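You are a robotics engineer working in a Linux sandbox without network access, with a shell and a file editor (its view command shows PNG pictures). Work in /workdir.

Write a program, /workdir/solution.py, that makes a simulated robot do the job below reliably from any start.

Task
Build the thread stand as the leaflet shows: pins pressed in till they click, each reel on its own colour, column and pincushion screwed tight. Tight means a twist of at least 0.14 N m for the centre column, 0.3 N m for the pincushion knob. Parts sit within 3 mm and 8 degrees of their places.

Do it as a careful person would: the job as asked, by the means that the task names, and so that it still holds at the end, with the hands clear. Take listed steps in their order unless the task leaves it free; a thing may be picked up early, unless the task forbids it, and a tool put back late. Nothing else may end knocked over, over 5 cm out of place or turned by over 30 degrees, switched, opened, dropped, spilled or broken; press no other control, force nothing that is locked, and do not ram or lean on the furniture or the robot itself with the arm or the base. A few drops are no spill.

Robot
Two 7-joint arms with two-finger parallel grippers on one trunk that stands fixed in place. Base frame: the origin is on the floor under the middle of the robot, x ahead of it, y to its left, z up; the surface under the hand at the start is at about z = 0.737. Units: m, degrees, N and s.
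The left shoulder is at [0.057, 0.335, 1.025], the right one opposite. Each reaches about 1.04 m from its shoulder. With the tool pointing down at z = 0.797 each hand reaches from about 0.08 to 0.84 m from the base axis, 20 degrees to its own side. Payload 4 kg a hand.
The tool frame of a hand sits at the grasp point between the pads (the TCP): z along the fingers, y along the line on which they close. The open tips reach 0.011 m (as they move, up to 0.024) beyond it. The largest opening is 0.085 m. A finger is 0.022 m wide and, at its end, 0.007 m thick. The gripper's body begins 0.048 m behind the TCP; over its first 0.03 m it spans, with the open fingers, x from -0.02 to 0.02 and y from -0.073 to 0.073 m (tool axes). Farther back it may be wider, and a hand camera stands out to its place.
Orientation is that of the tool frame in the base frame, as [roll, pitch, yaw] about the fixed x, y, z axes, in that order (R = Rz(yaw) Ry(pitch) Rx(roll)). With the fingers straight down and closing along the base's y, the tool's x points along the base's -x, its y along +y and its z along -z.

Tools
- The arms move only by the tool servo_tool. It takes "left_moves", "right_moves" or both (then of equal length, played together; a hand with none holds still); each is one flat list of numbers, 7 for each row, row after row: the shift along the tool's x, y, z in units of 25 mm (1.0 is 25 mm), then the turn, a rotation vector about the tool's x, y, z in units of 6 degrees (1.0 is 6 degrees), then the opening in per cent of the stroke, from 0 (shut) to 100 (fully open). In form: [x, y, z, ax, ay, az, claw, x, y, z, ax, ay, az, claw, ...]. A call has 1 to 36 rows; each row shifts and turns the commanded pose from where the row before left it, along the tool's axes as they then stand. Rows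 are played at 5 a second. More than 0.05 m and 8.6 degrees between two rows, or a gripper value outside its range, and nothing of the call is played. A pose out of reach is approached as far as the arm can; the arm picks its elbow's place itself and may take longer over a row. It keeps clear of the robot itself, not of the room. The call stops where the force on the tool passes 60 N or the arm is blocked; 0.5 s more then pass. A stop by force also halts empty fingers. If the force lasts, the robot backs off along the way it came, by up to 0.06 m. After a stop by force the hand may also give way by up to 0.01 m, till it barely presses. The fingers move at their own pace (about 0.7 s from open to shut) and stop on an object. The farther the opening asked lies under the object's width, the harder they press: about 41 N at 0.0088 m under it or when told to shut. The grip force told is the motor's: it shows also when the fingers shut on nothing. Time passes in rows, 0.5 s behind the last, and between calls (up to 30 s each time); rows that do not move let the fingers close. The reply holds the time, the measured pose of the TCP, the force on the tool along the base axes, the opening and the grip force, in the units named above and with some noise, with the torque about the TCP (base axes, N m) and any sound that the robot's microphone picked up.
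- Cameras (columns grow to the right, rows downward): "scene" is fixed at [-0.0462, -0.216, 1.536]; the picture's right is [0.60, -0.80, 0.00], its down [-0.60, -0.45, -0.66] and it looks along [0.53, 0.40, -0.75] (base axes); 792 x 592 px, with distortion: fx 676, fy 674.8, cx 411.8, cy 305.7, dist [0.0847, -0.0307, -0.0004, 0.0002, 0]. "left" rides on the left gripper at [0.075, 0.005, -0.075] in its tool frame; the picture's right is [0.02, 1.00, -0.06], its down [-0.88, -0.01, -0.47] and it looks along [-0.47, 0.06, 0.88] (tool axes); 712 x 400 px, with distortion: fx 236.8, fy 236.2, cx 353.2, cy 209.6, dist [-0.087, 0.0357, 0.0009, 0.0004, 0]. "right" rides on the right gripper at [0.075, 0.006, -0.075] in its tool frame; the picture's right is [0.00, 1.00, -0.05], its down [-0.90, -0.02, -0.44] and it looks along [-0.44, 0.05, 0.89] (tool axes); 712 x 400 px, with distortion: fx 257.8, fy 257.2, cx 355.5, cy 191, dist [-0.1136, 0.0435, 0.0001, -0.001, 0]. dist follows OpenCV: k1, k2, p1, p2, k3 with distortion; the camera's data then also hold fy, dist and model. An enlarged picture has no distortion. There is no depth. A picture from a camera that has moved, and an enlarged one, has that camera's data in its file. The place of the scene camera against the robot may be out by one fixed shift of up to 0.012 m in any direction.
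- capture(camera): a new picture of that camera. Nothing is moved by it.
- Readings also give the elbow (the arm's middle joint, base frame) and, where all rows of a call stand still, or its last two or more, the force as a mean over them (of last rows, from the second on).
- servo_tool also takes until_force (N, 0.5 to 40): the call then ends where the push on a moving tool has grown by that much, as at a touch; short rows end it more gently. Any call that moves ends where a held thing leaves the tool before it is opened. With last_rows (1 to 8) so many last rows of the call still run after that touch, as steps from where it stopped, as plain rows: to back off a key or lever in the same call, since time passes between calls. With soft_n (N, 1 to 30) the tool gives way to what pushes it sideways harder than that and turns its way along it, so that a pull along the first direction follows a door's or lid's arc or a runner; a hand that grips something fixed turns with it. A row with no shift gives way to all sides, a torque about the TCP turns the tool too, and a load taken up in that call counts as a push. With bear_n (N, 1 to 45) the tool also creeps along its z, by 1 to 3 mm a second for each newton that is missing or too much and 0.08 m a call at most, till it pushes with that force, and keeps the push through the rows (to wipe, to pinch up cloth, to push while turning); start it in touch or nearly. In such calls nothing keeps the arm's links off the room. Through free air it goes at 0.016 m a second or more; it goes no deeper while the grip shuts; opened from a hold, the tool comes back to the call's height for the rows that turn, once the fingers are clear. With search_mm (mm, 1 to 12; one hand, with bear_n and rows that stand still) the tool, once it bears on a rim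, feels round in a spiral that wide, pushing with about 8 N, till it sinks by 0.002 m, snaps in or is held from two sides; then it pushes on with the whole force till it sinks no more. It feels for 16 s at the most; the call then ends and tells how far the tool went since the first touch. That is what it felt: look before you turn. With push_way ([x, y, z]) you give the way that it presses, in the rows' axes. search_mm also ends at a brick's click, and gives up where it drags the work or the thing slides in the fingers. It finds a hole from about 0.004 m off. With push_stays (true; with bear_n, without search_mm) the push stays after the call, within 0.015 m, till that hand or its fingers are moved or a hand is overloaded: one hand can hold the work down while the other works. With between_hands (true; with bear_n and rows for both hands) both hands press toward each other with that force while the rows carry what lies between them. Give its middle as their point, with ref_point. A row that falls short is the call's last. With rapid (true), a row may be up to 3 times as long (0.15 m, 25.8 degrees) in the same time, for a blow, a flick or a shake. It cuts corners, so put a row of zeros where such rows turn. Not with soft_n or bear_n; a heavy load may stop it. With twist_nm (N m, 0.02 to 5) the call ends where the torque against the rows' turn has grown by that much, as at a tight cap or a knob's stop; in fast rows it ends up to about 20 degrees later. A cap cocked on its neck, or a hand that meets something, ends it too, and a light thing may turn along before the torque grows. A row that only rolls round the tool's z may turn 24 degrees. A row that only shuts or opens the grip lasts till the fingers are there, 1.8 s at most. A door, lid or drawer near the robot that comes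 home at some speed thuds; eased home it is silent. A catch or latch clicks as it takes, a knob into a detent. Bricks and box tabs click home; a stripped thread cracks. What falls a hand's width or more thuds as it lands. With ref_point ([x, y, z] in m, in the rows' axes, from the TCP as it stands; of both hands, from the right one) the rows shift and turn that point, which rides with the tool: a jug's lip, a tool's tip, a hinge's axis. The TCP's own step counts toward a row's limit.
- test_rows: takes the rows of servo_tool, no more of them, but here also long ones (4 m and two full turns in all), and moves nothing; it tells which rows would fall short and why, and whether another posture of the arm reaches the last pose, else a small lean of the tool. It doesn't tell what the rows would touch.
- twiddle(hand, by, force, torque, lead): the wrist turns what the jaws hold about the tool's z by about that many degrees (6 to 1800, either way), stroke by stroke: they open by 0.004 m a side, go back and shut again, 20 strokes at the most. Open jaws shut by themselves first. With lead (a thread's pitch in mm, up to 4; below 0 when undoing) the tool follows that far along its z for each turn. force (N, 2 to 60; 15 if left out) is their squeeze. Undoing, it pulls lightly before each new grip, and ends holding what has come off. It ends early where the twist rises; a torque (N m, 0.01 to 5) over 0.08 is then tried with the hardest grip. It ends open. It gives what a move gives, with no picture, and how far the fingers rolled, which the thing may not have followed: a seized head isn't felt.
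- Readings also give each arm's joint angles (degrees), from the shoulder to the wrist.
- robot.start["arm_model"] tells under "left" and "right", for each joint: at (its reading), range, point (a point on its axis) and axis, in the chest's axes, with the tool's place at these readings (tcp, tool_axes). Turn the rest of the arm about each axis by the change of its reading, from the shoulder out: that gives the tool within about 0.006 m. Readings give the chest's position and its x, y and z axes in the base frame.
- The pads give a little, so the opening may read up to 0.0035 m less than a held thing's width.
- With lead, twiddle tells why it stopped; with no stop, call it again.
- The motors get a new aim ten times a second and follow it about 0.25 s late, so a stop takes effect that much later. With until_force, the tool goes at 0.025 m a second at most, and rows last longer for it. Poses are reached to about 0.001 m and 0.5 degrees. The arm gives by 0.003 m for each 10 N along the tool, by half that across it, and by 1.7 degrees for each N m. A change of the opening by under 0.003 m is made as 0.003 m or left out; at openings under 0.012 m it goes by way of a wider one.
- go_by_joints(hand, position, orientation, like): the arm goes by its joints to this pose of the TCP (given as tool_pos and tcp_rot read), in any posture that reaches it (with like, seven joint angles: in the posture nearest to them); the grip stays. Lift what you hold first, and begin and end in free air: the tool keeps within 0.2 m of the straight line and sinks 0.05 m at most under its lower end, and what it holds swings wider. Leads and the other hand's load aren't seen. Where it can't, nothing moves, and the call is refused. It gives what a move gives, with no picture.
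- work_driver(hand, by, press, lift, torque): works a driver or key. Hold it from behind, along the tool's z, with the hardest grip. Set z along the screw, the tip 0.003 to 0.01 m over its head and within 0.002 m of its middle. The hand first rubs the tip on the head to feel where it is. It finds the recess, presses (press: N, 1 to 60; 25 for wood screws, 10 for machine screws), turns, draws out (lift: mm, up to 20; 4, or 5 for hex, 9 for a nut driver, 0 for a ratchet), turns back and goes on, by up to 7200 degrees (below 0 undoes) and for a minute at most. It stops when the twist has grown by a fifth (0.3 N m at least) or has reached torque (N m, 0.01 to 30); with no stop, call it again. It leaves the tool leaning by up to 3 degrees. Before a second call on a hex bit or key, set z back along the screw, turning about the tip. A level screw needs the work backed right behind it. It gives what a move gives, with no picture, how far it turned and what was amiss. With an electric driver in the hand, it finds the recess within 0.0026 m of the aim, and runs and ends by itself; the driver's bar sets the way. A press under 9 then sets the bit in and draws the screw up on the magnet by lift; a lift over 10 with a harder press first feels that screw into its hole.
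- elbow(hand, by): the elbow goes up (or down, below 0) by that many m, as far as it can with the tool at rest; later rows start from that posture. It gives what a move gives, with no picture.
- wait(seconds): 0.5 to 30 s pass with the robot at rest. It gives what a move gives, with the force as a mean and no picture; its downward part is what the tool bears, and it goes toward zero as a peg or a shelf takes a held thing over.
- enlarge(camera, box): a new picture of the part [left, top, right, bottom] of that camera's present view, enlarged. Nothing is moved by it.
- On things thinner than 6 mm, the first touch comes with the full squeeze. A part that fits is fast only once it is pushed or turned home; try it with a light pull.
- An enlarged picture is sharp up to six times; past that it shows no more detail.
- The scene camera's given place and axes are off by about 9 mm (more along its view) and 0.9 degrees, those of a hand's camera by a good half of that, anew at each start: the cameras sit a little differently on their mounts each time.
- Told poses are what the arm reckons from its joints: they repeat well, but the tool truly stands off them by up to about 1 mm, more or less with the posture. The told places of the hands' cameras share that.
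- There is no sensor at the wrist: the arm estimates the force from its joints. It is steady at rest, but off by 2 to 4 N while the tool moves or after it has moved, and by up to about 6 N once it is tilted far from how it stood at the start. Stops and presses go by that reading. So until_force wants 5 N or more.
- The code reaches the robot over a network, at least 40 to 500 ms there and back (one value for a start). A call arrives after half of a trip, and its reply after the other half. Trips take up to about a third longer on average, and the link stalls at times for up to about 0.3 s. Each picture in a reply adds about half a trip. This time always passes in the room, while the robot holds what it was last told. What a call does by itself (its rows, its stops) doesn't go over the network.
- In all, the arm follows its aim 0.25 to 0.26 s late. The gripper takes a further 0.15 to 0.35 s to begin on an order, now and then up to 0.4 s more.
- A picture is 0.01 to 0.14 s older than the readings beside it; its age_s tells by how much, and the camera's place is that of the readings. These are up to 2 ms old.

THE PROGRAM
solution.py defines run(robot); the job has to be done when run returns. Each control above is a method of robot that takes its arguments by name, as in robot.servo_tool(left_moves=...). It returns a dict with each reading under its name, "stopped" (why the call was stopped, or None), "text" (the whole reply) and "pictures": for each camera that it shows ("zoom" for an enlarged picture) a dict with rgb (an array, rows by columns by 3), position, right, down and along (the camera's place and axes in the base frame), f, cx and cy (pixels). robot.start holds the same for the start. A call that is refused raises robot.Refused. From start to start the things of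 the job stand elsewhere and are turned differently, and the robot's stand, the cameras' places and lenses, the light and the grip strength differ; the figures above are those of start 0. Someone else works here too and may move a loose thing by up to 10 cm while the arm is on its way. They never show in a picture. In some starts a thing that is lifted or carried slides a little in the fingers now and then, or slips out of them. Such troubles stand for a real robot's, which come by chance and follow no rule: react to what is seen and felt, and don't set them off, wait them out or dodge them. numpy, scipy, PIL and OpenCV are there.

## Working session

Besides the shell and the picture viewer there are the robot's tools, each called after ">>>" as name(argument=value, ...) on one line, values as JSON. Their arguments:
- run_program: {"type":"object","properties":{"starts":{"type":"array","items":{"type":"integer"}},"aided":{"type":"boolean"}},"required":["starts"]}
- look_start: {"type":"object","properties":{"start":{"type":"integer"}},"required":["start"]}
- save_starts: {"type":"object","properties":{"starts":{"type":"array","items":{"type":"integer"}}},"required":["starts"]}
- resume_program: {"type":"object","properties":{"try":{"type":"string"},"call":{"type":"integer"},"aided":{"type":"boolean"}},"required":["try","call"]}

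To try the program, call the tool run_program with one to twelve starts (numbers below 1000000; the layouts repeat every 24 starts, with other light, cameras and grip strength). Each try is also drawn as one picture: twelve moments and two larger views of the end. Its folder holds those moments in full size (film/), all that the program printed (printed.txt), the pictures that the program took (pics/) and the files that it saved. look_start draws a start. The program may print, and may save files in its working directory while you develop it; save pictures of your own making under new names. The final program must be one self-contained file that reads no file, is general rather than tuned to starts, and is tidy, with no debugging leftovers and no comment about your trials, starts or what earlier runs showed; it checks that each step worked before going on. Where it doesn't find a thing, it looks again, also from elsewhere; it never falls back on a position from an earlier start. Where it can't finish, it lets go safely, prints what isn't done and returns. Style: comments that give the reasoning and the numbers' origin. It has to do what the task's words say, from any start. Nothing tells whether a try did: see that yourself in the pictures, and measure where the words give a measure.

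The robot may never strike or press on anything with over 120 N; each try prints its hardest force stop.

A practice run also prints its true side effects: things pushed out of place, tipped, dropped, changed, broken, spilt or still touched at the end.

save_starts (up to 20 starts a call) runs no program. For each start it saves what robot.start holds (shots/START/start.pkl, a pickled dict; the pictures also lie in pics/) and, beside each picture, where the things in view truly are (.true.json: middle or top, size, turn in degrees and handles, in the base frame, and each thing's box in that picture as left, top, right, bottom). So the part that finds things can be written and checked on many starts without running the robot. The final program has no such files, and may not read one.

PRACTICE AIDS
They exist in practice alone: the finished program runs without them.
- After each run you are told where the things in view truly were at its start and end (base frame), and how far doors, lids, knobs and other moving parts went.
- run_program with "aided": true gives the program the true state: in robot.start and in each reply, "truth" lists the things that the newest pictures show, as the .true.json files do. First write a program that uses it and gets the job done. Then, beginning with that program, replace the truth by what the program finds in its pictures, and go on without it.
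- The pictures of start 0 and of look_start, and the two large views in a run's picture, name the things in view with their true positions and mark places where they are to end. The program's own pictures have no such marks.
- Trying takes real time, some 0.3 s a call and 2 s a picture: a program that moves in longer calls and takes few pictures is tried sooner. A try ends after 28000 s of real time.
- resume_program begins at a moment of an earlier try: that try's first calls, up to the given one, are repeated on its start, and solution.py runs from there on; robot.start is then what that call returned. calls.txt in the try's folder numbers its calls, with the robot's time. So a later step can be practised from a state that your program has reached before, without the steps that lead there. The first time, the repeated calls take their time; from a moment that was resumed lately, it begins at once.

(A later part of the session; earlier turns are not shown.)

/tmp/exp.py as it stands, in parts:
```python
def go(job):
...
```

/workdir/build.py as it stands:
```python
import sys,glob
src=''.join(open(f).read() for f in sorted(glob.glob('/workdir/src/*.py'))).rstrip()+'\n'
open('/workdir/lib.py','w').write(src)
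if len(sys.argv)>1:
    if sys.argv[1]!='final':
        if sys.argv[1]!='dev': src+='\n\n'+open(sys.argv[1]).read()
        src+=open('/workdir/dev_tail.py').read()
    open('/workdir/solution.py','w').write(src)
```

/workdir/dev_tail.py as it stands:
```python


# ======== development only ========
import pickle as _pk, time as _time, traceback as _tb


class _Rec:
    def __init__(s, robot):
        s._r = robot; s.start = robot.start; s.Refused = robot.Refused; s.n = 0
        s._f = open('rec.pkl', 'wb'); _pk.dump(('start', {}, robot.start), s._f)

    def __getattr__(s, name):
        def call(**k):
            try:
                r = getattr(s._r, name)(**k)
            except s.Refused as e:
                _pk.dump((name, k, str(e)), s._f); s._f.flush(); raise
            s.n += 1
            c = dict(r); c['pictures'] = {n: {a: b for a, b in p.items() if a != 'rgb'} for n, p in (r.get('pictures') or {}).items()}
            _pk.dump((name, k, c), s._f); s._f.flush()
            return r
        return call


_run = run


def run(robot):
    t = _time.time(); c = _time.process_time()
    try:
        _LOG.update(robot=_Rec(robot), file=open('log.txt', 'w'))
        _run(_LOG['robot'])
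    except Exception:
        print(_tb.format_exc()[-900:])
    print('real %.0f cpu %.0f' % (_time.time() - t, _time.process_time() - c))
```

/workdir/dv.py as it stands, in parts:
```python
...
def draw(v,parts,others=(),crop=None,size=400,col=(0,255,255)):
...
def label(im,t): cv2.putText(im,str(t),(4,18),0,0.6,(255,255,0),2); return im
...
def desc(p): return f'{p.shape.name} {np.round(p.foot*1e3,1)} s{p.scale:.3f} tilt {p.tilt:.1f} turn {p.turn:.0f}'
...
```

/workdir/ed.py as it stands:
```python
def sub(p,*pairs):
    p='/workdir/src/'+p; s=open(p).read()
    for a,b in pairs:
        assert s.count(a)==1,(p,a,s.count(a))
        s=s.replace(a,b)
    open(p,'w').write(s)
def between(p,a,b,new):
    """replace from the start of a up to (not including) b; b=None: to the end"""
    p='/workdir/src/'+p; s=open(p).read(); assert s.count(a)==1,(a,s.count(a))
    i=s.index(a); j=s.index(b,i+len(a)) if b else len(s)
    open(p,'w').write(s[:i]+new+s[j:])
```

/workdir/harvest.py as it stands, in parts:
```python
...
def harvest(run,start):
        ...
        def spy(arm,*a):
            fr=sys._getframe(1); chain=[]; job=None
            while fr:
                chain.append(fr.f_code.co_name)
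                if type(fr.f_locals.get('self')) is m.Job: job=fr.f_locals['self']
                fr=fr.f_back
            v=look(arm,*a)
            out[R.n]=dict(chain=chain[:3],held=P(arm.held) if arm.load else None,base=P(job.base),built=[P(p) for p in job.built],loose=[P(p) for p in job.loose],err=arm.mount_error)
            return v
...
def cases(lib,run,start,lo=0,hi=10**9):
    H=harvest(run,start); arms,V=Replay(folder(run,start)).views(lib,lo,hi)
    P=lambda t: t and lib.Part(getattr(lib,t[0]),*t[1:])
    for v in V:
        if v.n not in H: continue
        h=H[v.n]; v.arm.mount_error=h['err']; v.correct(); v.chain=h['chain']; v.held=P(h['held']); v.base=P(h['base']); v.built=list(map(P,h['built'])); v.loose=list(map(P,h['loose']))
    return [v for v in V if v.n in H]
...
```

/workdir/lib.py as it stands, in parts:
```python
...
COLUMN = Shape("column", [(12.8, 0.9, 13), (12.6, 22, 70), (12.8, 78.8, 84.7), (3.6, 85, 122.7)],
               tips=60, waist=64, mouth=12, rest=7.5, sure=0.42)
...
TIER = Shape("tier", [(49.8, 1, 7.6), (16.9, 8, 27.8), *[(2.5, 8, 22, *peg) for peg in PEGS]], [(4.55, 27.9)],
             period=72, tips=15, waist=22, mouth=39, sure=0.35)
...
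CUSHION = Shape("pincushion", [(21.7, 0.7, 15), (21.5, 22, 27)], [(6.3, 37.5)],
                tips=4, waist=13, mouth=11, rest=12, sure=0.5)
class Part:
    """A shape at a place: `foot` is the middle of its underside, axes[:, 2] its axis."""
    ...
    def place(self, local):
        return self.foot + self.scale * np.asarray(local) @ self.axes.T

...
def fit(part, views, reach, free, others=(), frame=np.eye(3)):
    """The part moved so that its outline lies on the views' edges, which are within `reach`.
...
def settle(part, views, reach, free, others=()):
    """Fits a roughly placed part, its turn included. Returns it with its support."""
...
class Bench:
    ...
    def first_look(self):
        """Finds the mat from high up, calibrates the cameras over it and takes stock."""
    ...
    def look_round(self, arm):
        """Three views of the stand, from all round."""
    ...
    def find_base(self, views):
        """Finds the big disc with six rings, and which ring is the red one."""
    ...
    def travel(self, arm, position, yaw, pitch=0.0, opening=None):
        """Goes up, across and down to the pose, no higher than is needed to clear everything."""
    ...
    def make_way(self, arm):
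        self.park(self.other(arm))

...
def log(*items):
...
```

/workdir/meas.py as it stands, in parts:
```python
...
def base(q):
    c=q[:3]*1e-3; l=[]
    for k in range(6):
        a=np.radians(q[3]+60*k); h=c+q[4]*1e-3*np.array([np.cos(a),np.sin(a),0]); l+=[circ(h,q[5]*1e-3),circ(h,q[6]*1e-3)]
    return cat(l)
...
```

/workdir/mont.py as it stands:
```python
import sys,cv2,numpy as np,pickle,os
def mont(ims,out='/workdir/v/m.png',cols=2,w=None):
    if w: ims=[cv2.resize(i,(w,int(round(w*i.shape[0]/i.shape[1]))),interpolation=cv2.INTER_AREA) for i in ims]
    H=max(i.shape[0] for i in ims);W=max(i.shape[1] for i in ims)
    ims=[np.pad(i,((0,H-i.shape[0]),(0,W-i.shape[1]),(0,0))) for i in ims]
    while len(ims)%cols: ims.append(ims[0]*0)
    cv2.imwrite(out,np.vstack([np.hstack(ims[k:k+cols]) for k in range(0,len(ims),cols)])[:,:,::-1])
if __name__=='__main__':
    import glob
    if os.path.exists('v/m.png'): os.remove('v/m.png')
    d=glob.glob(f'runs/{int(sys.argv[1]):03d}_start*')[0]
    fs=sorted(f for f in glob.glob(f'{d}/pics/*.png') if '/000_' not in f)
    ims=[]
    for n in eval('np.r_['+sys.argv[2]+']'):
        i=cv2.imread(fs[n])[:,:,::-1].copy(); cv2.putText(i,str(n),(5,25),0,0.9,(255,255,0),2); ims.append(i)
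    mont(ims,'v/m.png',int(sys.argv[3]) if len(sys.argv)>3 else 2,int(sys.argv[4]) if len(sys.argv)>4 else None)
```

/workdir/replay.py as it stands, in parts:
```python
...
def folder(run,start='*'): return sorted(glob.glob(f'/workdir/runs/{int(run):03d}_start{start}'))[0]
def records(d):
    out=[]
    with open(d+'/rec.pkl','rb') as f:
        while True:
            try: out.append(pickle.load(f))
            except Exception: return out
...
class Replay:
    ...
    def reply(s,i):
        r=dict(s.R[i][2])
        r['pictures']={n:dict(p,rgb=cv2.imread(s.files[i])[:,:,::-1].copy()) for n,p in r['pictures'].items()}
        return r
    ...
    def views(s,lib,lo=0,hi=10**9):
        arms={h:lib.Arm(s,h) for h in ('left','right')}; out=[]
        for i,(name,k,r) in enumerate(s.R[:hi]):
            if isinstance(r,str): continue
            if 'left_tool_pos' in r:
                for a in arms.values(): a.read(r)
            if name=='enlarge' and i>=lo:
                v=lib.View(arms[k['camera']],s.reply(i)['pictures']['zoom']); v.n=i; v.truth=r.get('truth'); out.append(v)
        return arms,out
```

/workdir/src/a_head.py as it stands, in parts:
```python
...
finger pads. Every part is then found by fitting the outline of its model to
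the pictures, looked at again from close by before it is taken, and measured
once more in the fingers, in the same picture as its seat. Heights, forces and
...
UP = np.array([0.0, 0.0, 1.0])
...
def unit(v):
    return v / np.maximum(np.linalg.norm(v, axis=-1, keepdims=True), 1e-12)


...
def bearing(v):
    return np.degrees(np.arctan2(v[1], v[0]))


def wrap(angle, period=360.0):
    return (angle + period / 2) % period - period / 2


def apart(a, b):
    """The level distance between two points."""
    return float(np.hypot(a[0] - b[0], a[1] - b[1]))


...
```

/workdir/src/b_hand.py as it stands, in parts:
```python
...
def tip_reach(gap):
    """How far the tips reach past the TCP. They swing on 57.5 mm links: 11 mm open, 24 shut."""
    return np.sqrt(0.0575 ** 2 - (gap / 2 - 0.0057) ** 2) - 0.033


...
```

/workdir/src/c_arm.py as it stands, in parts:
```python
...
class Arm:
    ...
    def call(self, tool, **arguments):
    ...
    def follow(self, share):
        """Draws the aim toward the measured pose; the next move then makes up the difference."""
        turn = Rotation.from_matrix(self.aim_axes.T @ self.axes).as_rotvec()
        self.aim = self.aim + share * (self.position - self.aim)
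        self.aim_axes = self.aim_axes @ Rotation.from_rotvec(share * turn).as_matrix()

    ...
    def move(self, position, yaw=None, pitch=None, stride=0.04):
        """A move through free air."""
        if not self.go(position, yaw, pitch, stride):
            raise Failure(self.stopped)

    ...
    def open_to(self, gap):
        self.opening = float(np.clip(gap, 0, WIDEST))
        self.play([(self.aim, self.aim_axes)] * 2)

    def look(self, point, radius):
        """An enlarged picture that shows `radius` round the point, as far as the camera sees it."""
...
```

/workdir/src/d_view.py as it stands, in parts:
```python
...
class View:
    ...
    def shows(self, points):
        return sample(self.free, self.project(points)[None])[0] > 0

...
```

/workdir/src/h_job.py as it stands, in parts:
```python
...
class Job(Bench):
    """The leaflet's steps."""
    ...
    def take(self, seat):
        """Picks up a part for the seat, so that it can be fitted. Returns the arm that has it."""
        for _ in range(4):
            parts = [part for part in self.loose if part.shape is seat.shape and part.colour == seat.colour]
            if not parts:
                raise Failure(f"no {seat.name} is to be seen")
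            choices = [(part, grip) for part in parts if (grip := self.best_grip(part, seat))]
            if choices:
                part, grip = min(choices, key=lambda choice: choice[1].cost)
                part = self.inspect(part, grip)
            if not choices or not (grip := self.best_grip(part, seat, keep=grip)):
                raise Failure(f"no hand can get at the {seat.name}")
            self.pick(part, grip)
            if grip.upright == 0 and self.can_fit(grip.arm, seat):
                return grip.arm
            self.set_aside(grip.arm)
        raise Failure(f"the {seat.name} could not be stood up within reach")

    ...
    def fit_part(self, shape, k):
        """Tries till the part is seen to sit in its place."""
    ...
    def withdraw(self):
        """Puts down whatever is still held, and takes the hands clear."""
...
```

```bash
cd /workdir && python3 - <<'E'
from ed import *
sub('h_job.py',('''            if not parts:
''','''            parts = [part for part in parts if apart(part.foot, seat.foot) < 0.005] or parts
            if not parts:
'''))
E
cat > e3.py <<'E'
def probe(job,shape):
    seat=job.seat(shape,0); arm=job.arms[0]; job.make_way(arm); yaw=bearing(seat.foot-arm.shoulder)
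    at=seat.place(shape.tips*UP)+tip_reach(seat.width)*UP
    job.travel(arm,at+0.08*UP,yaw,0,seat.width+0.012); arm.move(at,stride=0.01)
    def turn():
        v=[arm.look(job.base.middle,0.09)]; b,s=settle(job.base,v,0.003,(3,3,0,0,0,3,0),job.built); return '%.1f(%.2f)'%(b.turn,s)
    for name,step,n,opt in (('undo',-1.5,12,dict(bear_n=15)),('free',3,14,{}),('bear',2,8,dict(bear_n=15))):
        t0=turn(); arm.open_to(0); out=[]
        y0=bearing(arm.axes[:,0])
        for i in range(n):
            arm.call('servo_tool',left_moves=[0,0,0,0,0,step/6,0]+[0]*14,**opt)
            out.append('%.1f:%.2f'%(wrap(bearing(arm.axes[:,0])-y0),arm.torque[2]))
        arm.follow(1.0); arm.open_to(seat.width+0.012); arm.move(at)
        log('PROBE',name,t0,turn(),' '.join(out),list(arm.force),arm.heard)
    arm.move(at+0.09*UP)

def run(robot):
    job=Job(robot); job.first_look()
    job.fit_part(COLUMN,0); probe(job,COLUMN); job.find_base(job.look_round(job.arms[0]))
    job.fit_part(TIER,0); job.fit_part(CUSHION,0); probe(job,CUSHION)
    job.withdraw()
E
python3 build.py e3.py
```

```text
(no output)
```

>>> run_program(starts=[1,3,13,8], aided=true)

```text
start 1: the program ran to its end; ended at 765 s after 292 calls; force stops 0; side effects: none; picture: runs/018_start1/film.png
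truly, at the start (base frame, m): thread stand base middle [0.362, 0.042, 0.76], turned -76.0 degrees; red cotton reel middle [0.303, 0.317, 0.764], turned -111.0 degrees; orange cotton reel middle [0.294, 0.21, 0.764], turned 121.0 degrees; yellow cotton reel middle [0.271, 0.412, 0.764], turned -162.0 degrees; green cotton reel middle [0.445, 0.273, 0.764], turned 102.0 degrees; purple cotton reel middle [0.36, 0.161, 0.764], turned 160.0 degrees; wound bobbin middle [0.296, -0.302, 0.748], turned 180.0 degrees; wound bobbin middle [0.264, -0.041, 0.748], turned 5.0 degrees; wound bobbin middle [0.347, -0.308, 0.748], turned 129.0 degrees; wound bobbin middle [0.271, -0.247, 0.748], turned 127.0 degrees; wound bobbin middle [0.426, -0.299, 0.748], turned -172.0 degrees; bobbin tier middle [0.462, -0.214, 0.756], turned 39.0 degrees; spool pin middle [0.532, 0.251, 0.773], turned -79.0 degrees; spool pin middle [0.514, 0.29, 0.773], turned 38.0 degrees; spool pin middle [0.535, 0.331, 0.773], turned -92.0 degrees; spool pin middle [0.536, 0.37, 0.773], turned 37.0 degrees
truly, at the end (base frame, m): thread stand base middle [0.362, 0.044, 0.76], turned -123.0 degrees; red cotton reel middle [0.304, 0.317, 0.764], turned -111.0 degrees; orange cotton reel middle [0.295, 0.21, 0.764], turned 121.0 degrees; yellow cotton reel middle [0.272, 0.412, 0.764], turned -162.0 degrees; green cotton reel middle [0.446, 0.273, 0.764], turned 102.0 degrees; blue cotton reel middle [0.373, 0.514, 0.764], turned -137.0 degrees; purple cotton reel middle [0.361, 0.161, 0.764], turned 160.0 degrees; wound bobbin middle [0.296, -0.302, 0.748], turned 180.0 degrees; wound bobbin middle [0.265, -0.041, 0.748], turned 5.0 degrees; wound bobbin middle [0.348, -0.308, 0.748], turned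 129.0 degrees; wound bobbin middle [0.272, -0.247, 0.748], turned 127.0 degrees; wound bobbin middle [0.427, -0.299, 0.748], turned -172.0 degrees; bobbin tier middle [0.362, 0.044, 0.864], turned 21.0 degrees; spool pin middle [0.532, 0.251, 0.773], turned -79.0 degrees; spool pin middle [0.514, 0.29, 0.773], turned 38.0 degrees; spool pin middle [0.535, 0.331, 0.773], turned -92.0 degrees
real 1901 cpu 45

start 3: the program ran to its end; ended at 812 s after 306 calls; force stops 0; side effects: none; picture: runs/018_start3/film.png
truly, at the start (base frame, m): thread stand base middle [0.462, 0.291, 0.758], turned -80.0 degrees; red cotton reel middle [0.48, 0.448, 0.762], turned -153.0 degrees; orange cotton reel middle [0.341, 0.58, 0.762], turned -140.0 degrees; yellow cotton reel middle [0.341, 0.65, 0.762], turned 10.0 degrees; green cotton reel middle [0.305, 0.675, 0.762], turned -137.0 degrees; blue cotton reel middle [0.379, 0.415, 0.762], turned -61.0 degrees; purple cotton reel middle [0.265, 0.48, 0.762], turned -49.0 degrees; wound bobbin middle [0.407, 0.005, 0.746], turned 171.0 degrees; wound bobbin middle [0.391, 0.109, 0.746], turned -56.0 degrees; wound bobbin middle [0.27, 0.24, 0.746], turned 70.0 degrees; wound bobbin middle [0.299, 0.381, 0.746], turned 18.0 degrees; wound bobbin middle [0.353, -0.061, 0.746], turned 166.0 degrees; bobbin tier middle [0.543, -0.069, 0.754], turned 162.0 degrees; spool pin middle [0.518, 0.474, 0.77], turned 93.0 degrees; spool pin middle [0.494, 0.52, 0.77], turned 6.0 degrees; spool pin middle [0.51, 0.552, 0.77], turned -158.0 degrees
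truly, at the end (base frame, m): thread stand base middle [0.464, 0.294, 0.758], turned -157.0 degrees; red cotton reel middle [0.48, 0.448, 0.762], turned -153.0 degrees; orange cotton reel middle [0.342, 0.58, 0.762], turned -140.0 degrees; yellow cotton reel middle [0.342, 0.651, 0.762], turned 10.0 degrees; green cotton reel middle [0.306, 0.675, 0.762], turned -137.0 degrees; blue cotton reel middle [0.38, 0.415, 0.762], turned -61.0 degrees; purple cotton reel middle [0.266, 0.48, 0.762], turned -50.0 degrees; wound bobbin middle [0.408, 0.005, 0.746], turned 171.0 degrees; wound bobbin middle [0.392, 0.109, 0.746], turned -56.0 degrees; wound bobbin middle [0.27, 0.241, 0.746], turned 70.0 degrees; wound bobbin middle [0.3, 0.381, 0.746], turned 18.0 degrees; wound bobbin middle [0.353, -0.061, 0.746], turned 166.0 degrees; bobbin tier middle [0.464, 0.295, 0.86], turned 131.0 degrees; spool pin middle [0.519, 0.474, 0.77], turned 93.0 degrees; spool pin middle [0.494, 0.52, 0.77], turned 6.0 degrees; spool pin middle [0.511, 0.552, 0.77], turned -158.0 degrees
real 1776 cpu 42

start 13: the program ran to its end; ended at 1444 s after 800 calls; force stops 0; side effects: stand cushion is still touched; picture: runs/018_start13/film.png
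truly, at the start (base frame, m): thread stand base middle [0.525, 0.182, 0.767], turned -124.0 degrees; red cotton reel middle [0.396, 0.428, 0.771], turned 120.0 degrees; orange cotton reel middle [0.508, 0.413, 0.771], turned -148.0 degrees; yellow cotton reel middle [0.39, 0.275, 0.771], turned 173.0 degrees; green cotton reel middle [0.573, 0.614, 0.762], turned 34.0 degrees; blue cotton reel middle [0.591, 0.541, 0.771], turned -83.0 degrees; purple cotton reel middle [0.511, 0.552, 0.771], turned -19.0 degrees; wound bobbin middle [0.347, -0.246, 0.755], turned 151.0 degrees; wound bobbin middle [0.397, -0.079, 0.755], turned 176.0 degrees; wound bobbin middle [0.448, 0.028, 0.755], turned 107.0 degrees; wound bobbin middle [0.343, 0.166, 0.755], turned 93.0 degrees; wound bobbin middle [0.342, 0.114, 0.755], turned -159.0 degrees; bobbin tier middle [0.577, -0.188, 0.763], turned 6.0 degrees; spool pin middle [0.632, 0.269, 0.78], turned -90.0 degrees; spool pin middle [0.642, 0.336, 0.78], turned 137.0 degrees; spool pin middle [0.625, 0.382, 0.78], turned -85.0 degrees
truly, at the end (base frame, m): thread stand base middle [0.45, 0.491, 0.877], turned -138.0 degrees; red cotton reel middle [0.397, 0.427, 0.771], turned 120.0 degrees; orange cotton reel middle [0.512, 0.448, 0.764], turned 177.0 degrees; yellow cotton reel middle [0.391, 0.275, 0.771], turned 173.0 degrees; green cotton reel middle [0.573, 0.614, 0.762], turned 35.0 degrees; blue cotton reel middle [0.602, 0.6, 0.755], turned 163.0 degrees; purple cotton reel middle [0.502, 0.606, 0.759], turned 27.0 degrees; wound bobbin middle [0.347, -0.247, 0.755], turned 151.0 degrees; wound bobbin middle [0.397, -0.08, 0.755], turned 176.0 degrees; wound bobbin middle [0.449, 0.028, 0.755], turned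 107.0 degrees; wound bobbin middle [0.344, 0.166, 0.755], turned 93.0 degrees; wound bobbin middle [0.342, 0.114, 0.755], turned -159.0 degrees; bobbin tier middle [0.442, 0.49, 0.979], turned 6.0 degrees; spool pin middle [0.607, 0.237, 0.752], turned -9.0 degrees; spool pin middle [0.654, 0.319, 0.782], turned -160.0 degrees; spool pin middle [0.61, 0.442, 0.752], turned 126.0 degrees
Traceback (most recent call last):
  File "solution.py", line 1381, in run
    _run(_LOG['robot'])
    ~~~~^^^^^^^^^^^^^^^
  File "solution.py", line 1348, in run
    job.fit_part(TIER,0); job.fit_part(CUSHION,0); probe(job,CUSHION)
                          ~~~~~~~~~~~~^^^^^^^^^^^
  File "solution.py", line 1277, in fit_part
    raise trouble or Failure(f"the {shape.name} could not be fitted")
  File "solution.py", line 1264, in fit_part
    views = self.recover() if trouble else self.attempt(shape, k)
            ~~~~~~~~~~~~^^
  File "solution.py", line 1251, in recover
    views = self.take_stock()
  File "solution.py", line 749, in take_stock
    self.find_base(views)
    ~~~~~~~~~~~~~~^^^^^^^
  File "solution.py", line 791, in find_base
    raise Failure("the base is not to be seen")
<run_path>.Failure: the base is not to be seen

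real 2772 cpu 175

start 8: the program ran to its end; ended at 1149 s after 698 calls; force stops 0; side effects: stand column is still touched; picture: runs/018_start8/film.png
truly, at the start (base frame, m): thread stand base middle [0.59, 0.058, 0.767], turned -111.0 degrees; red cotton reel middle [0.385, 0.186, 0.762], turned -145.0 degrees; orange cotton reel middle [0.459, 0.24, 0.771], turned 40.0 degrees; yellow cotton reel middle [0.654, 0.568, 0.762], turned 98.0 degrees; green cotton reel middle [0.511, 0.294, 0.771], turned 67.0 degrees; blue cotton reel middle [0.611, 0.356, 0.771], turned -75.0 degrees; purple cotton reel middle [0.418, 0.333, 0.762], turned 49.0 degrees; wound bobbin middle [0.418, 0.014, 0.755], turned -169.0 degrees; wound bobbin middle [0.343, -0.251, 0.755], turned 65.0 degrees; wound bobbin middle [0.385, 0.056, 0.755], turned -78.0 degrees; wound bobbin middle [0.343, -0.285, 0.755], turned -113.0 degrees; wound bobbin middle [0.473, -0.011, 0.755], turned 98.0 degrees; bobbin tier middle [0.523, -0.275, 0.763], turned -29.0 degrees; spool pin middle [0.698, 0.24, 0.779], turned -38.0 degrees; spool pin middle [0.681, 0.268, 0.779], turned 61.0 degrees; spool pin middle [0.718, 0.313, 0.779], turned 29.0 degrees
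truly, at the end (base frame, m): thread stand base middle [0.59, 0.058, 0.767], turned -111.0 degrees; red cotton reel middle [0.385, 0.186, 0.762], turned -145.0 degrees; orange cotton reel middle [0.459, 0.24, 0.771], turned 40.0 degrees; yellow cotton reel middle [0.654, 0.568, 0.762], turned 98.0 degrees; green cotton reel middle [0.511, 0.294, 0.771], turned 67.0 degrees; blue cotton reel middle [0.611, 0.356, 0.771], turned -75.0 degrees; purple cotton reel middle [0.418, 0.333, 0.762], turned 49.0 degrees; wound bobbin middle [0.418, 0.014, 0.755], turned -169.0 degrees; wound bobbin middle [0.343, -0.251, 0.755], turned 65.0 degrees; wound bobbin middle [0.385, 0.056, 0.755], turned -78.0 degrees; wound bobbin middle [0.343, -0.285, 0.755], turned -113.0 degrees; wound bobbin middle [0.473, -0.011, 0.755], turned 98.0 degrees; bobbin tier middle [0.523, -0.275, 0.763], turned -29.0 degrees; spool pin middle [0.698, 0.24, 0.779], turned -38.0 degrees; spool pin middle [0.681, 0.268, 0.779], turned 61.0 degrees; spool pin middle [0.718, 0.313, 0.779], turned 29.0 degrees
Traceback (most recent call last):
  File "solution.py", line 1381, in run
    _run(_LOG['robot'])
    ~~~~^^^^^^^^^^^^^^^
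  File "solution.py", line 1347, in run
    job.fit_part(COLUMN,0); probe(job,COLUMN); job.find_base(job.look_round(job.arms[0]))
    ~~~~~~~~~~~~^^^^^^^^^^
  File "solution.py", line 1277, in fit_part
    raise trouble or Failure(f"the {shape.name} could not be fitted")
  File "solution.py", line 1264, in fit_part
    views = self.recover() if trouble else self.attempt(shape, k)
            ~~~~~~~~~~~~^^
  File "solution.py", line 1255, in recover
    self.set_aside(arm)
    ~~~~~~~~~~~~~~^^^^^
  File "solution.py", line 1091, in set_aside
    raise Failure(f"there is no room to stand the {part.name}")
<run_path>.Failure: there is no room to stand the column

real 1795 cpu 205
```

```bash
cd /workdir; for s in 1 3; do echo == $s; grep -E "PROBE|twiddle|seated|down|feel|TROUBLE|load" runs/018_start$s/log.txt | cut -c1-260; done; for s in 13 8; do echo == $s; grep -v collect runs/018_start$s/log.txt | head -$((s==13?62:22)) | cut -c1-230; done
```

```text
== 1
84   load (0.1 0.1 0.0) 0.522 -0.0065 (0.6 0.3 -0.9) -0.0441
89   down (-0.6 -0.5 4.1) stopped in row 8 (right hand): the force 
90   twiddle (0.0 -0.3 -1.9) 2 205  
92   twiddle (0.3 0.2 -4.6) 4 268  
94   twiddle (0.3 0.5 -4.7) 4.14 293 the twist at the wrist rose to the torque asked for 
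102   seated (0.0 -0.1 -0.5) 1.14e-13 0.535
124 PROBE undo -176.6(0.90) -176.5(0.88) 1.2:-0.17 2.6:-0.11 4.2:-0.11 5.6:-0.16 7.0:-0.13 8.8:-0.09 10.1:-0.06 11.6:0.02 13.0:0.04 14.9:-0.09 16.2:-0.08 17.6:0.05 [-1.3 -0.7 0.7] 
143 PROBE free -176.5(0.88) 168.8(0.89) -3.2:0.16 -6.1:0.16 -9.3:0.25 -12.1:0.18 -15.0:0.16 -18.2:0.11 -20.6:0.57 -23.2:0.69 -26.2:0.60 -29.4:0.64 -32.1:0.67 -35.2:0.62 -38.2:0.58 -41.4:0.61 [-1.2 -0.9 -1.8] 
156 PROBE bear 168.8(0.89) 168.5(0.88) -0.2:0.59 -2.2:0.60 -4.5:0.67 -6.5:0.49 -8.7:0.48 -10.9:0.48 -12.6:0.44 -14.6:0.74 [-1 -1.3 0.3] 
186   load (-0.2 0.1 -0.0) 0.647 0.00228 (-0.1 0.1 -0.2) -0.201
191   down (-0.1 0.0 0.9)  
194   seated (0.1 0.4 0.9) 0.735 0.565
215   load (0.0 0.1 0.0) 0.593 -0.0305 (0.6 0.2 -1.7) -2.15
220   down (-0.0 -0.2 8.9) stopped in row 6 (right hand): the force 
221   twiddle (0.4 0.4 -3.3) 2 520  
223   twiddle (-0.4 0.1 -4.0) 4 584  
225   twiddle (-0.5 -0.1 -6.2) 6 649  
227   twiddle (-0.9 0.6 -6.7) 6.21 676 the twist at the wrist rose to the torque asked for 
235   seated (-0.1 -0.1 1.2) 0 0.685
257 PROBE undo 161.1(0.90) 161.2(0.92) 1.2:-0.09 2.9:-0.11 4.2:-0.09 5.4:-0.07 7.1:-0.04 8.9:-0.03 10.2:0.00 11.8:-0.07 13.1:-0.03 14.8:-0.03 16.1:-0.08 17.7:-0.01 [-1.8 -0.7 -0.6] 
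276 PROBE free 161.2(0.92) 147.5(0.92) -3.0:0.11 -5.8:0.13 -8.7:0.23 -11.6:0.14 -14.6:0.29 -17.5:0.21 -20.6:0.28 -22.8:0.85 -25.5:0.79 -28.7:0.64 -32.0:0.68 -34.8:0.80 -37.8:0.66 -40.9:0.62 [-1.3 1 -0.9] 
289 PROBE bear 147.6(0.92) 147.0(0.91) -0.5:0.78 -2.3:0.97 -4.0:1.05 -5.8:0.99 -7.9:0.92 -9.8:1.09 -11.8:1.10 -14.1:0.88 [-0.9 0.2 -0.3] 
== 3
77   load (0.2 -0.3 0.0) 0.403 0.00139 (0.0 -0.2 0.5) 0.246
82   down (0.6 0.2 4.2) stopped in row 9 (left hand): the force  
83   twiddle (-1.0 0.2 -2.6) 2 212  
85   twiddle (-0.7 0.8 -4.7) 3.5 270 the twist at the wrist rose to the torque asked for 
93   seated (-0.2 -0.0 -0.7) -5.68e-14 0.527
113 PROBE undo 166.0(0.91) 166.1(0.88) 1.2:-0.23 2.5:-0.33 4.2:-0.26 5.4:-0.18 7.1:-0.10 8.4:-0.10 10.2:-0.18 11.5:-0.24 13.0:-0.27 14.5:-0.14 16.4:-0.06 17.7:-0.12 [0.2 -1.1 0.2] 
132 PROBE free 166.1(0.88) 151.7(0.91) -2.4:0.15 -5.7:0.13 -8.5:0.14 -11.4:0.12 -14.7:0.26 -17.5:0.19 -19.7:0.51 -22.7:0.41 -25.8:0.47 -28.6:0.48 -31.8:0.43 -34.7:0.30 -38.0:0.40 -40.7:0.44 [-1.4 0.4 -0.3] 
145 PROBE bear 151.6(0.91) 151.4(0.89) -1.2:0.28 -3.4:0.24 -5.2:0.27 -7.4:0.26 -9.5:0.24 -11.0:0.36 -13.1:0.36 -15.0:0.47 [0.1 0.4 0.8] 
172   load (0.1 -0.1 -0.0) 0.6 0.000947 (0.1 -0.1 -0.2) -0.257
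177   down (-0.2 0.2 0.6)  
180   seated (-0.2 0.1 0.6) 0.156 0.567
204   load SLID (-0.2 -0.4 0.0) 0.549 0.0707 (1.1 -0.4 -4.4) -7.4
231   load (0.3 -0.3 -0.0) 0.526 -0.0201 (2.5 -0.2 -5.3) -4.34
236   down (0.4 0.1 9.8) stopped in row 6 (left hand): the force  
237   twiddle (-0.8 0.2 -2.0) 2 553  
239   twiddle (-0.8 0.0 -4.9) 4 618  
241   twiddle (-0.5 0.6 -6.9) 6 681  
243   twiddle (-0.3 1.0 -9.0) 6.95 724 the twist at the wrist rose to the torque asked for 
251   seated (-0.4 -0.1 1.3) -1.42e-13 0.683
271 PROBE undo 132.4(0.91) 132.4(0.92) 1.4:-0.30 2.7:-0.28 4.4:-0.31 5.7:-0.30 7.1:-0.26 8.9:-0.25 10.1:-0.28 12.0:-0.18 13.4:-0.17 14.7:-0.15 16.2:-0.09 17.9:0.07 [-0.3 1.7 0.9] 
290 PROBE free 132.4(0.92) 113.9(0.90) -2.7:0.20 -5.7:0.10 -8.6:0.11 -11.8:0.05 -14.4:0.08 -17.7:0.03 -20.5:-0.06 -22.7:0.32 -26.0:0.37 -28.8:0.34 -32.0:0.32 -34.9:0.31 -38.1:0.40 -40.9:0.50 [-1.1 -0.5 0.1] 
303 PROBE bear 113.9(0.90) 113.5(0.90) -0.7:0.70 -2.3:0.69 -4.3:0.71 -6.6:0.73 -8.3:0.75 -11.1:0.35 -12.9:0.40 -14.6:0.62 [-0.9 0.4 0.5] 
== 13
63 STEP column 0
75 inspect column (561.9 -51.1 747.6) s0.975 tilt0.0 0.664 (-0.5 -0.2 -2.3) [0.653 0.646 0.694]
75 pick left -12.7 340 0
81   gap 0.000243 (-0.1 -0.2 -0.4) 
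85   load (0.5 0.2 -0.0) 0.518 -0.000525 (0.5 0.2 -0.1) -0.0798
86   sight (-0.1 -0.5 0.0) -0.0634 0.896
90   down (0.0 -0.0 3.7) stopped in row 8 (left hand): the force  
91   twiddle (0.6 -0.4 -1.3) 2 213  
93   twiddle (0.5 -0.6 -3.3) 4 274  
95   twiddle (0.5 -0.4 -3.6) 4.02 297 the twist at the wrist rose to the torque asked for 
103   seated (0.1 -0.1 -0.5) 2.84e-14 0.515
123 PROBE undo 145.5(0.88) 145.6(0.87) 1.1:-0.05 2.7:-0.02 4.3:0.00 5.5:0.06 7.3:0.07 8.5:0.10 10.1:0.15 11.9:0.15 13.2:0.16 14.7:0.18 16.4:0.20 17.8:0.20 [0.8 -1.7 -2.3] 
142 PROBE free 145.6(0.87) 130.9(0.89) -2.6:0.23 -5.5:0.23 -8.3:0.26 -11.5:0.28 -14.4:0.27 -17.5:0.25 -20.3:0.22 -22.4:0.76 -25.5:0.74 -28.5:0.76 -31.3:0.79 -34.6:0.83 -37.2:0.84 -40.6:0.79 [0.5 -0.7 1.8] 
155 PROBE bear 130.9(0.89) 130.6(0.90) -0.8:0.72 -2.9:0.75 -5.1:0.70 -7.0:0.81 -9.0:0.84 -10.8:0.89 -12.5:0.89 -14.9:0.90 [0.4 0.6 0.5] 
163 STEP tier 0
174 inspect tier (576.2 -188.1 750.2) s0.973 tilt0.0 0.693 (0.1 0.0 0.2) [0.757 0.694 0.629]
174 pick right -5.92 50 0
180   gap -0.000482 (-0.4 0.3 0.3) 
181 aside (546.9 -97.0 787.9) 60 9.45e-08
185   load (0.2 -0.2 -0.0) 0.529 -0.000835 (0.2 -0.2 0.1) -0.298
200 inspect tier (547.0 -97.5 747.9) s0.973 tilt0.0 0.725 (-0.2 -0.1 -1.4) [0.769 0.705 0.698]
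200 pick left -12.7 340 0
206   gap -0.00168 (-0.3 -0.1 0.0) 
210   load (-0.4 0.2 0.0) 0.604 0.0016 (-0.5 0.2 0.2) -0.326
211   sight (-0.2 -0.2 0.0) -0.00221 0.93
211   stud (0.1 -0.0 0.0)
215   down (-0.4 -0.3 0.6)  
218   sight (-0.0 0.3 0.0) 0.00741 0.924
218   seated (0.2 -0.3 0.2) -0.315 0.61
218 STEP pincushion 0
231 inspect pincushion (393.1 -186.2 750.7) s0.968 tilt0.0 0.223 (-0.2 0.1 0.7) [0.671 0.00557 -0.00374]
231 TROUBLE the pincushion is not where it was
231 RECOVER pincushion 0
287   seated (-0.1 0.3 4.5) -2.84e-14 0.108
287 STEP pincushion 0
297 inspect pincushion (347.2 -113.7 751.1) s0.980 tilt0.0 0.673 (-0.1 0.0 0.6) [0.697 0.674 0.652]
297 pick right -6.27 50 0
303   gap 0.000657 (0.5 0.4 -0.0) 
304 aside (492.8 -57.2 775.8) 60 0.1
308   load (0.6 -0.3 -0.0) 0.492 -0.00794 (0.8 -0.3 0.1) 1.07
325 inspect pincushion (492.1 -58.1 748.9) s0.987 tilt0.0 0.729 (-0.3 -0.8 -0.4) [0.742 0.733 0.713]
325 pick left -12.8 340 0
331   gap 0.000364 (0.1 -0.1 0.1) 
335   load SLID (0.8 -0.0 -0.0) 0.067 0.364 (2.7 -0.6 -0.0) -22.9
336   sight (0.1 -0.8 0.0) -0.464 0.522
336   stud (0.1 -0.3 0.0)
337 TROUBLE the pincushion slipped out of the fingers
337 RECOVER pincushion 0
394   seated (0.1 -0.1 7.9) -8.53e-14 0.621
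394 STEP pincushion 0
405 inspect pincushion (525.7 182.3 889.8) s0.977 tilt0.0 0.718 (-0.1 -0.2 -0.2) [0.749 0.728 0.692]
405 pick left -13 340 0
411   gap 0.000809 (0.3 -0.4 1.0) 
415   load SLID (0.6 -0.0 -0.0) 0.453 0.0714 (2.1 -0.4 -5.2) -7.67
416   sight (-1.1 0.9 0.0) -0.224 0.609
416   stud (-0.2 -0.0 0.0)
420   down (1.7 -0.1 14.9) stopped in row 3 (left hand): the force  
421   feel (3.5 -1.0 13.3) d): it sank and bears again, or is held from two sides 
425   load SLID (-0.3 0.2 0.0) 0.519 0.114 (-2.8 0.1 1.6) -2.79
426   sight (-0.6 -0.1 0.0) -0.259 0.645
426   stud (0.2 -0.4 0.0)
430   down (0.5 0.0 12.7) stopped in row 4 (left hand): the force  
== 8
62 STEP column 0
72 inspect column (602.3 -83.9 749.3) s0.950 tilt0.0 0.626 (-0.1 0.3 -0.2) [0.625 0.61 0.636]
72 pick right -5.79 40 0
78   gap 8.98e-05 (0.1 0.8 -0.1) 
79 TROUBLE there is no room to stand the column
79 RECOVER column 0
135 TROUBLE there is no room to stand the column
135 RECOVER column 0
191 TROUBLE there is no room to stand the column
191 RECOVER column 0
247 TROUBLE there is no room to stand the column
247 RECOVER column 0
303 TROUBLE there is no room to stand the column
303 RECOVER column 0
359 TROUBLE there is no room to stand the column
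359 RECOVER column 0
416 TROUBLE there is no room to stand the column
416 RECOVER column 0
472 TROUBLE there is no room to stand the column
472 RECOVER column 0
528 TROUBLE there is no room to stand the column
528 RECOVER column 0
```

```bash
cd /workdir && grep -v collect runs/018_start13/log.txt | sed -n 63,85p | cut -c1-200; python3 - <<'E'
from dv import *
R=Replay(folder(18,13))
for i in list(range(330,340))+list(range(411,416)):
    n,k,r=R.R[i]
    if n=='enlarge': continue
    print(i,len(k.get('left_moves',[]))//7,r['time'],r['left_tool_pos'],r['left_tcp_rot'],r['left_finger_gap'],r['left_grasp_force'],r['left_wrist_force'],r['stopped'],r.get('heard'))
ims=[label(R.reply(i)['pictures']['zoom']['rgb'],i) for i in R.files if i in (308,335,336,405,415,425)]
mont(ims,'v/m.png',2,600)
E
```

```text
431   feel (2.3 -0.3 11.7)  
432   twiddle (4.3 -2.4 2.9) 0.583 871 the grip shut on nothing 
433 TROUBLE stopped in row 3 (left hand): the held thing left the tool; the commanded pose is now the measured one
433 RECOVER pincushion 0
489   seated (0.1 0.0 7.2) -2.84e-14 0.661
489 STEP pincushion 0
500 inspect pincushion (552.9 202.7 889.4) s0.981 tilt0.0 0.712 (0.1 -0.3 0.3) [0.725 0.701 0.718]
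500 pick left -13 340 0
506   gap 0.000209 (0.5 -0.3 -0.0) 
510   load (0.8 -0.1 0.0) 0.492 0.0354 (2.4 -0.3 -5.2) -8.25
511   sight (5.0 -15.1 0.0) 0.0274 0.126
511 TROUBLE the tier is not where it was
511 RECOVER pincushion 0
569 TROUBLE the base is not to be seen
569 RECOVER pincushion 0
626 TROUBLE the base is not to be seen
626 RECOVER pincushion 0
682 TROUBLE the base is not to be seen
682 RECOVER pincushion 0
740 TROUBLE the base is not to be seen
740 RECOVER pincushion 0
800 TROUBLE the base is not to be seen
330 5 650.9 [0.4922, -0.0582, 0.775] [179.8, 0.0, -19.7] 0.0532 0.0 [0.8, -1.4, 1.2] None None
331 2 653.0 [0.4922, -0.0582, 0.7752] [179.8, 0.0, -19.7] 0.0432 51.8 [0.8, -1.4, 1.1] None None
332 6 655.3 [0.4924, -0.0584, 0.7999] [-179.8, -0.3, -19.7] 0.04 51.8 [1.8, -0.8, -0.2] None None
333 8 657.5 [0.4925, -0.0583, 0.9491] [-180.0, 0.1, -19.7] 0.04 51.7 [2.5, 0.1, -1.3] None None
334 9 660.0 [0.5099, 0.188, 0.9494] [-179.9, 0.0, -20.2] 0.04 52.0 [3.2, -0.4, 1.8] None None
337 5 662.2 [0.5153, 0.1858, 0.9411] [180.0, -24.7, -19.8] 0.0368 52.1 [-2.8, 2.9, 22.0] None None
338 6 663.6 [0.5136, 0.1855, 0.9571] [-180.0, -23.6, -19.9] 0.0 36.4 [2.1, -1.5, 1.0] stopped in row 6 (left hand): the held thing left the tool; the commanded pose is now the measured one None
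339 0 665.4 [0.5135, 0.1855, 0.9571] [-180.0, -23.6, -20.0] 0.0 36.1 [2.1, -1.6, 1.0] None None
411 2 794.3 [0.526, 0.1819, 0.9171] [-179.9, 0.1, -19.8] 0.0432 51.1 [1.3, 0.6, -0.3] None None
412 6 796.1 [0.5263, 0.182, 0.9421] [179.8, 0.2, -19.8] 0.0432 51.0 [0.1, -1.1, 0.2] None None
413 3 797.3 [0.5259, 0.1821, 0.9495] [179.8, 0.2, -19.8] 0.0432 51.6 [2.9, 0.0, -0.2] None None
414 3 798.5 [0.5103, 0.1884, 0.9501] [179.8, 0.2, -19.8] 0.0432 51.7 [1.6, 0.1, -1.0] None None
```

View /workdir/v/m.png

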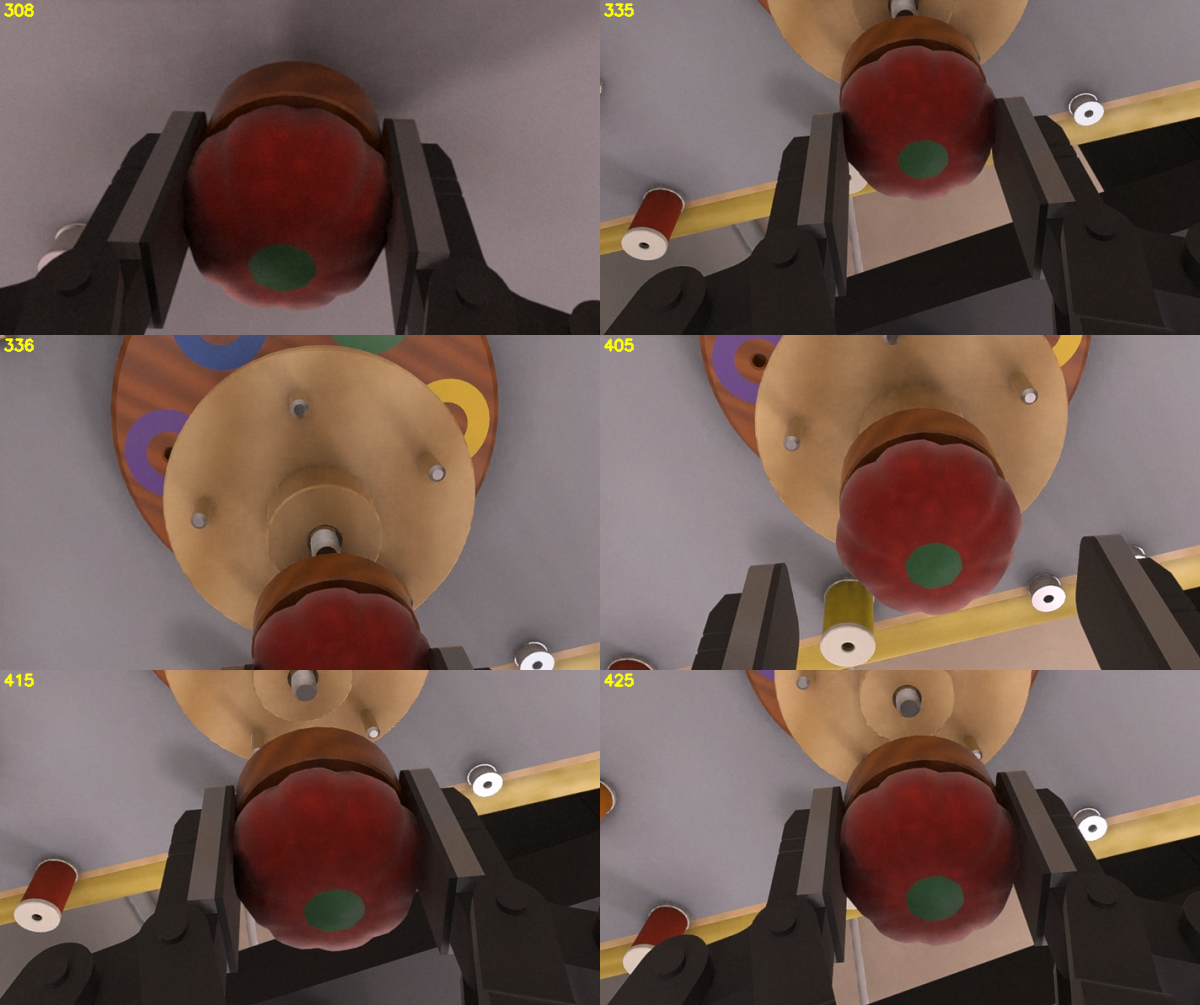

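```bash
cd /workdir
python3 - <<'E'
from replay import *
for s in (1,3,13):
    R=records(folder(18,s)); out=[]
    for i in range(60,min(len(R),310)):
        a,b=R[i-1],R[i]
        if a[0]==b[0]=='servo_tool' and len(a[1].get('left_moves',[]))==21 and a[1]['left_moves'][:5]==[0]*5 and b[1].get('left_moves',[0])[-1]>0:
            out.append('%d: %.2f->%.2f (grip %.0f, %s)'%(i,a[2]['left_torque'][2],b[2]['left_torque'][2],a[2]['left_grasp_force'],a[2].get('left_mean force')))
    print(s,'; '.join(out))
print(R[150][2]['time']-R[149][2]['time'],R[150][2]['text'].split('\n')[-3:])
E
export OMP_NUM_THREADS=1; python3 harvest.py 18 13 & python3 harvest.py 18 1 3; wait; cat dims.py | head -30
python3 - <<'E'
from dv import *
from harvest import cases
V=cases(lib,18,13,0,430); ims=[]
c=[p for p in [v for v in V if v.n==325][0].loose if p.shape is CUSHION][0]
I=[v for v in V if 315<v.n<=325]; c=fit(c,I,.002,(3,3,3,0,0,0,0))
ims=[label(draw(v,c,crop=.033),v.n) for v in I]
c=Part(CUSHION,[.3472,-.1137,.7505],.975)
S=[v for v in V if 232<v.n<=287 and v.shows(c.skin).all()]
S.sort(key=lambda v:unit(v.eye-c.middle)[2])
ims+=[label(draw(v,c,crop=.033),v.n) for v in S[:3]]
mont(ims,'v/m.png',3)
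E
```

```text
1 122: 0.05->0.07 (grip 71, [-3.86, 0.38, 14.46]); 141: 0.61->0.01 (grip 71, [-1.58, -1.47, -0.11]); 154: 0.74->0.05 (grip 70, [-3.35, -0.04, 14.7]); 255: -0.01->0.02 (grip 69, [-2.23, 0.93, 14.1]); 274: 0.62->0.08 (grip 70, [-1.52, -0.28, -0.84]); 287: 0.88->0.12 (grip 70, [-3.78, 1.98, 14.76])
3 111: -0.12->-0.03 (grip 52, [-3.98, -0.34, 15.66]); 130: 0.44->-0.08 (grip 53, [-0.9, -0.61, -0.01]); 143: 0.47->-0.06 (grip 53, [-2.1, -0.6, 14.96]); 269: 0.07->0.19 (grip 52, [-2.79, 0.26, 14.8]); 288: 0.50->-0.08 (grip 52, [-0.87, 1.63, 1.58]); 301: 0.62->-0.07 (grip 52, [-2.63, 0.76, 15.15])
13 121: 0.20->0.28 (grip 52, [-2.39, 2.23, 14.9]); 140: 0.79->0.15 (grip 51, [1.35, -0.81, -0.07]); 153: 0.90->0.14 (grip 52, [-0.6, 1.81, 14.01])
1.1999999999999886 ["left joints allow a turn about the tool's z of: [190.0, -260.0]", 'chest position: [-0.0004, 0.0001, 1.0248]', 'chest axes: [[1.0, 0.0, 0.0003], [0.0, 1.0, 0.0], [-0.0003, 0.0, 1.0]]']
ended AttributeError("'NoneType' object has no attribute 'base'")
ended AttributeError("'NoneType' object has no attribute 'base'")
ended AttributeError("'NoneType' object has no attribute 'base'")
from dv import *
def rimfit(obs,r,z,half,win=0.0008,xy=(0,0)):
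    """obs: [(part, view)]; fits one circle's radius and height (mm, unscaled)"""
    for w in (win,win*.7,win*.5):
        A=[];b=[]
        for p,v in obs:
            out=heading(np.arange(0,360,4.)); loc=(np.array([*xy,z])+r*out)*MM; P=p.place(loc); O=out@p.axes.T
            T=np.cross(p.axis,O); k=(((v.eye-P)*O).sum(1)*half>=0)&~p.hides(P+O*0.0008+unit(v.eye-P)*0.002,v.eye)
            n=unit(np.cross(T,P-v.eye)); m,f=v.edge_offsets(P,n,max(w,2.5*v.pixel_size(p.middle))); k&=f
            A.append(np.c_[(n*O).sum(1),n@p.axis][k]*p.scale); b.append(m[k]/MM)
        A=np.vstack(A);b=np.hstack(b)
        s=least_squares(lambda x:np.r_[A@x-b,x*0.1],[0,0],loss='cauchy',f_scale=0.1); r+=s.x[0]; z+=s.x[1]
    return f'({r:.2f},{z:.2f},h{half}) n{len(b)} res {np.median(abs(s.fun)):.2f}'
if __name__=='__main__':
    V=oldviews('runs/007_start0/log.pkl'); W=oldviews('runs/011_start0/log.pkl'); ims=[]
    cal=[v for v in V if v.tag=='cal']
    for vs in (cal[:8],cal[8:]):
        b=fit(Part(BASE,[.5377,.1953,.7458],.984,tool_axes(-172.4)*[1,-1,-1]),vs,0.002,(3,3,3,0,0,2,2)); print(desc(b),[rimfit([(b,v) for v in vs],*c) for c in ((90,3,1),(90,21,-1),(87,24,0),(4,35.5,-1))])
    for sh,foot,vs,cs in ((BOBBIN,(.3686,.1067),V[12:15],[(10.4,0,1),(9.8,.8,1),(10.3,11.3,1),(10.3,11.3,-1),(3.15,11.3,1),(3.15,11.3,-1)]),
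        (PIN,(.6239,.3626),V[18:21],[(3.05,1,1),(3.05,61,-1),(2.05,62,0)]),
        (CUSHION,(.527,.0015),V[24:27],[(22,1,1),(21.5,14,1),(6.1,37,0)]),
        (COLUMN,(.6081,-.0094),V[27:30],[(13,1,1),(12.5,22,1),(13,80,1),(13,84,-1),(3.7,123.5,-1)]),
        (TIER,(.569,-.179),V[21:24],[(50,1,1),(50,7,-1),(17,8,1),(17,28,-1),(16.5,28,1),(4.5,28,1),(4.5,28,-1)])):
        p=Part(sh,[*foot,.7458],.984)
        if sh is CUSHION:
            d=Part(Shape('d',[(1,0,0.1)],[(6.1,37.5)]),[*foot,.7458],.984); d=fit(d,vs,0.002,(3,3,3,0,0,0,0)); print(desc(d)); p=Part(sh,[*d.foot[:2],.7458],.984)
        else: p=fit(p,vs,0.002,(3,3,0,0,0,0,0))
        print(desc(p),[rimfit([(p,v) for v in vs],*c) for c in cs])Traceback (most recent call last):
  File "<stdin>", line 4, in <module>
IndexError: list index out of range
```

View /workdir/v/m.png

```text
The path /workdir/v/m.png does not exist. Please provide a valid path.
```

```bash
cd /workdir && sed -i "s/if type(fr.f_locals.get('self')) is m.Job: job=fr.f_locals\['self'\]/job=job or next((o for o in fr.f_locals.values() if type(o) is m.Job),None)/" harvest.py && rm runs/018_*/harvest.pkl; export OMP_NUM_THREADS=1; python3 harvest.py 18 13 & python3 harvest.py 18 1 3; wait
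cat > t10.py <<'E'
from dv import *
from harvest import cases
V=cases(lib,18,13,0,430); ims=[]
c=[p for p in [v for v in V if v.n==325][0].loose if p.shape is CUSHION][0]
I=[v for v in V if 315<v.n<=325]; c=fit(c,I,.002,(3,3,3,0,0,0,0)); print(desc(c))
ims=[label(draw(v,c,crop=.033),v.n) for v in I]
c=Part(CUSHION,[.3472,-.1137,.7505],.975)
S=[v for v in V if 232<v.n<=287 and v.shows(c.skin).all()]
S.sort(key=lambda v:unit(v.eye-c.middle)[2])
ims+=[label(draw(v,c,crop=.033),v.n) for v in S[:3]]
mont(ims,'v/m.png',3)
E
python3 t10.py
```

```text
ended Failure('the base is not to be seen')
pincushion [492.3 -58.1 749.2] s0.980 tilt 0.2 turn 10
```

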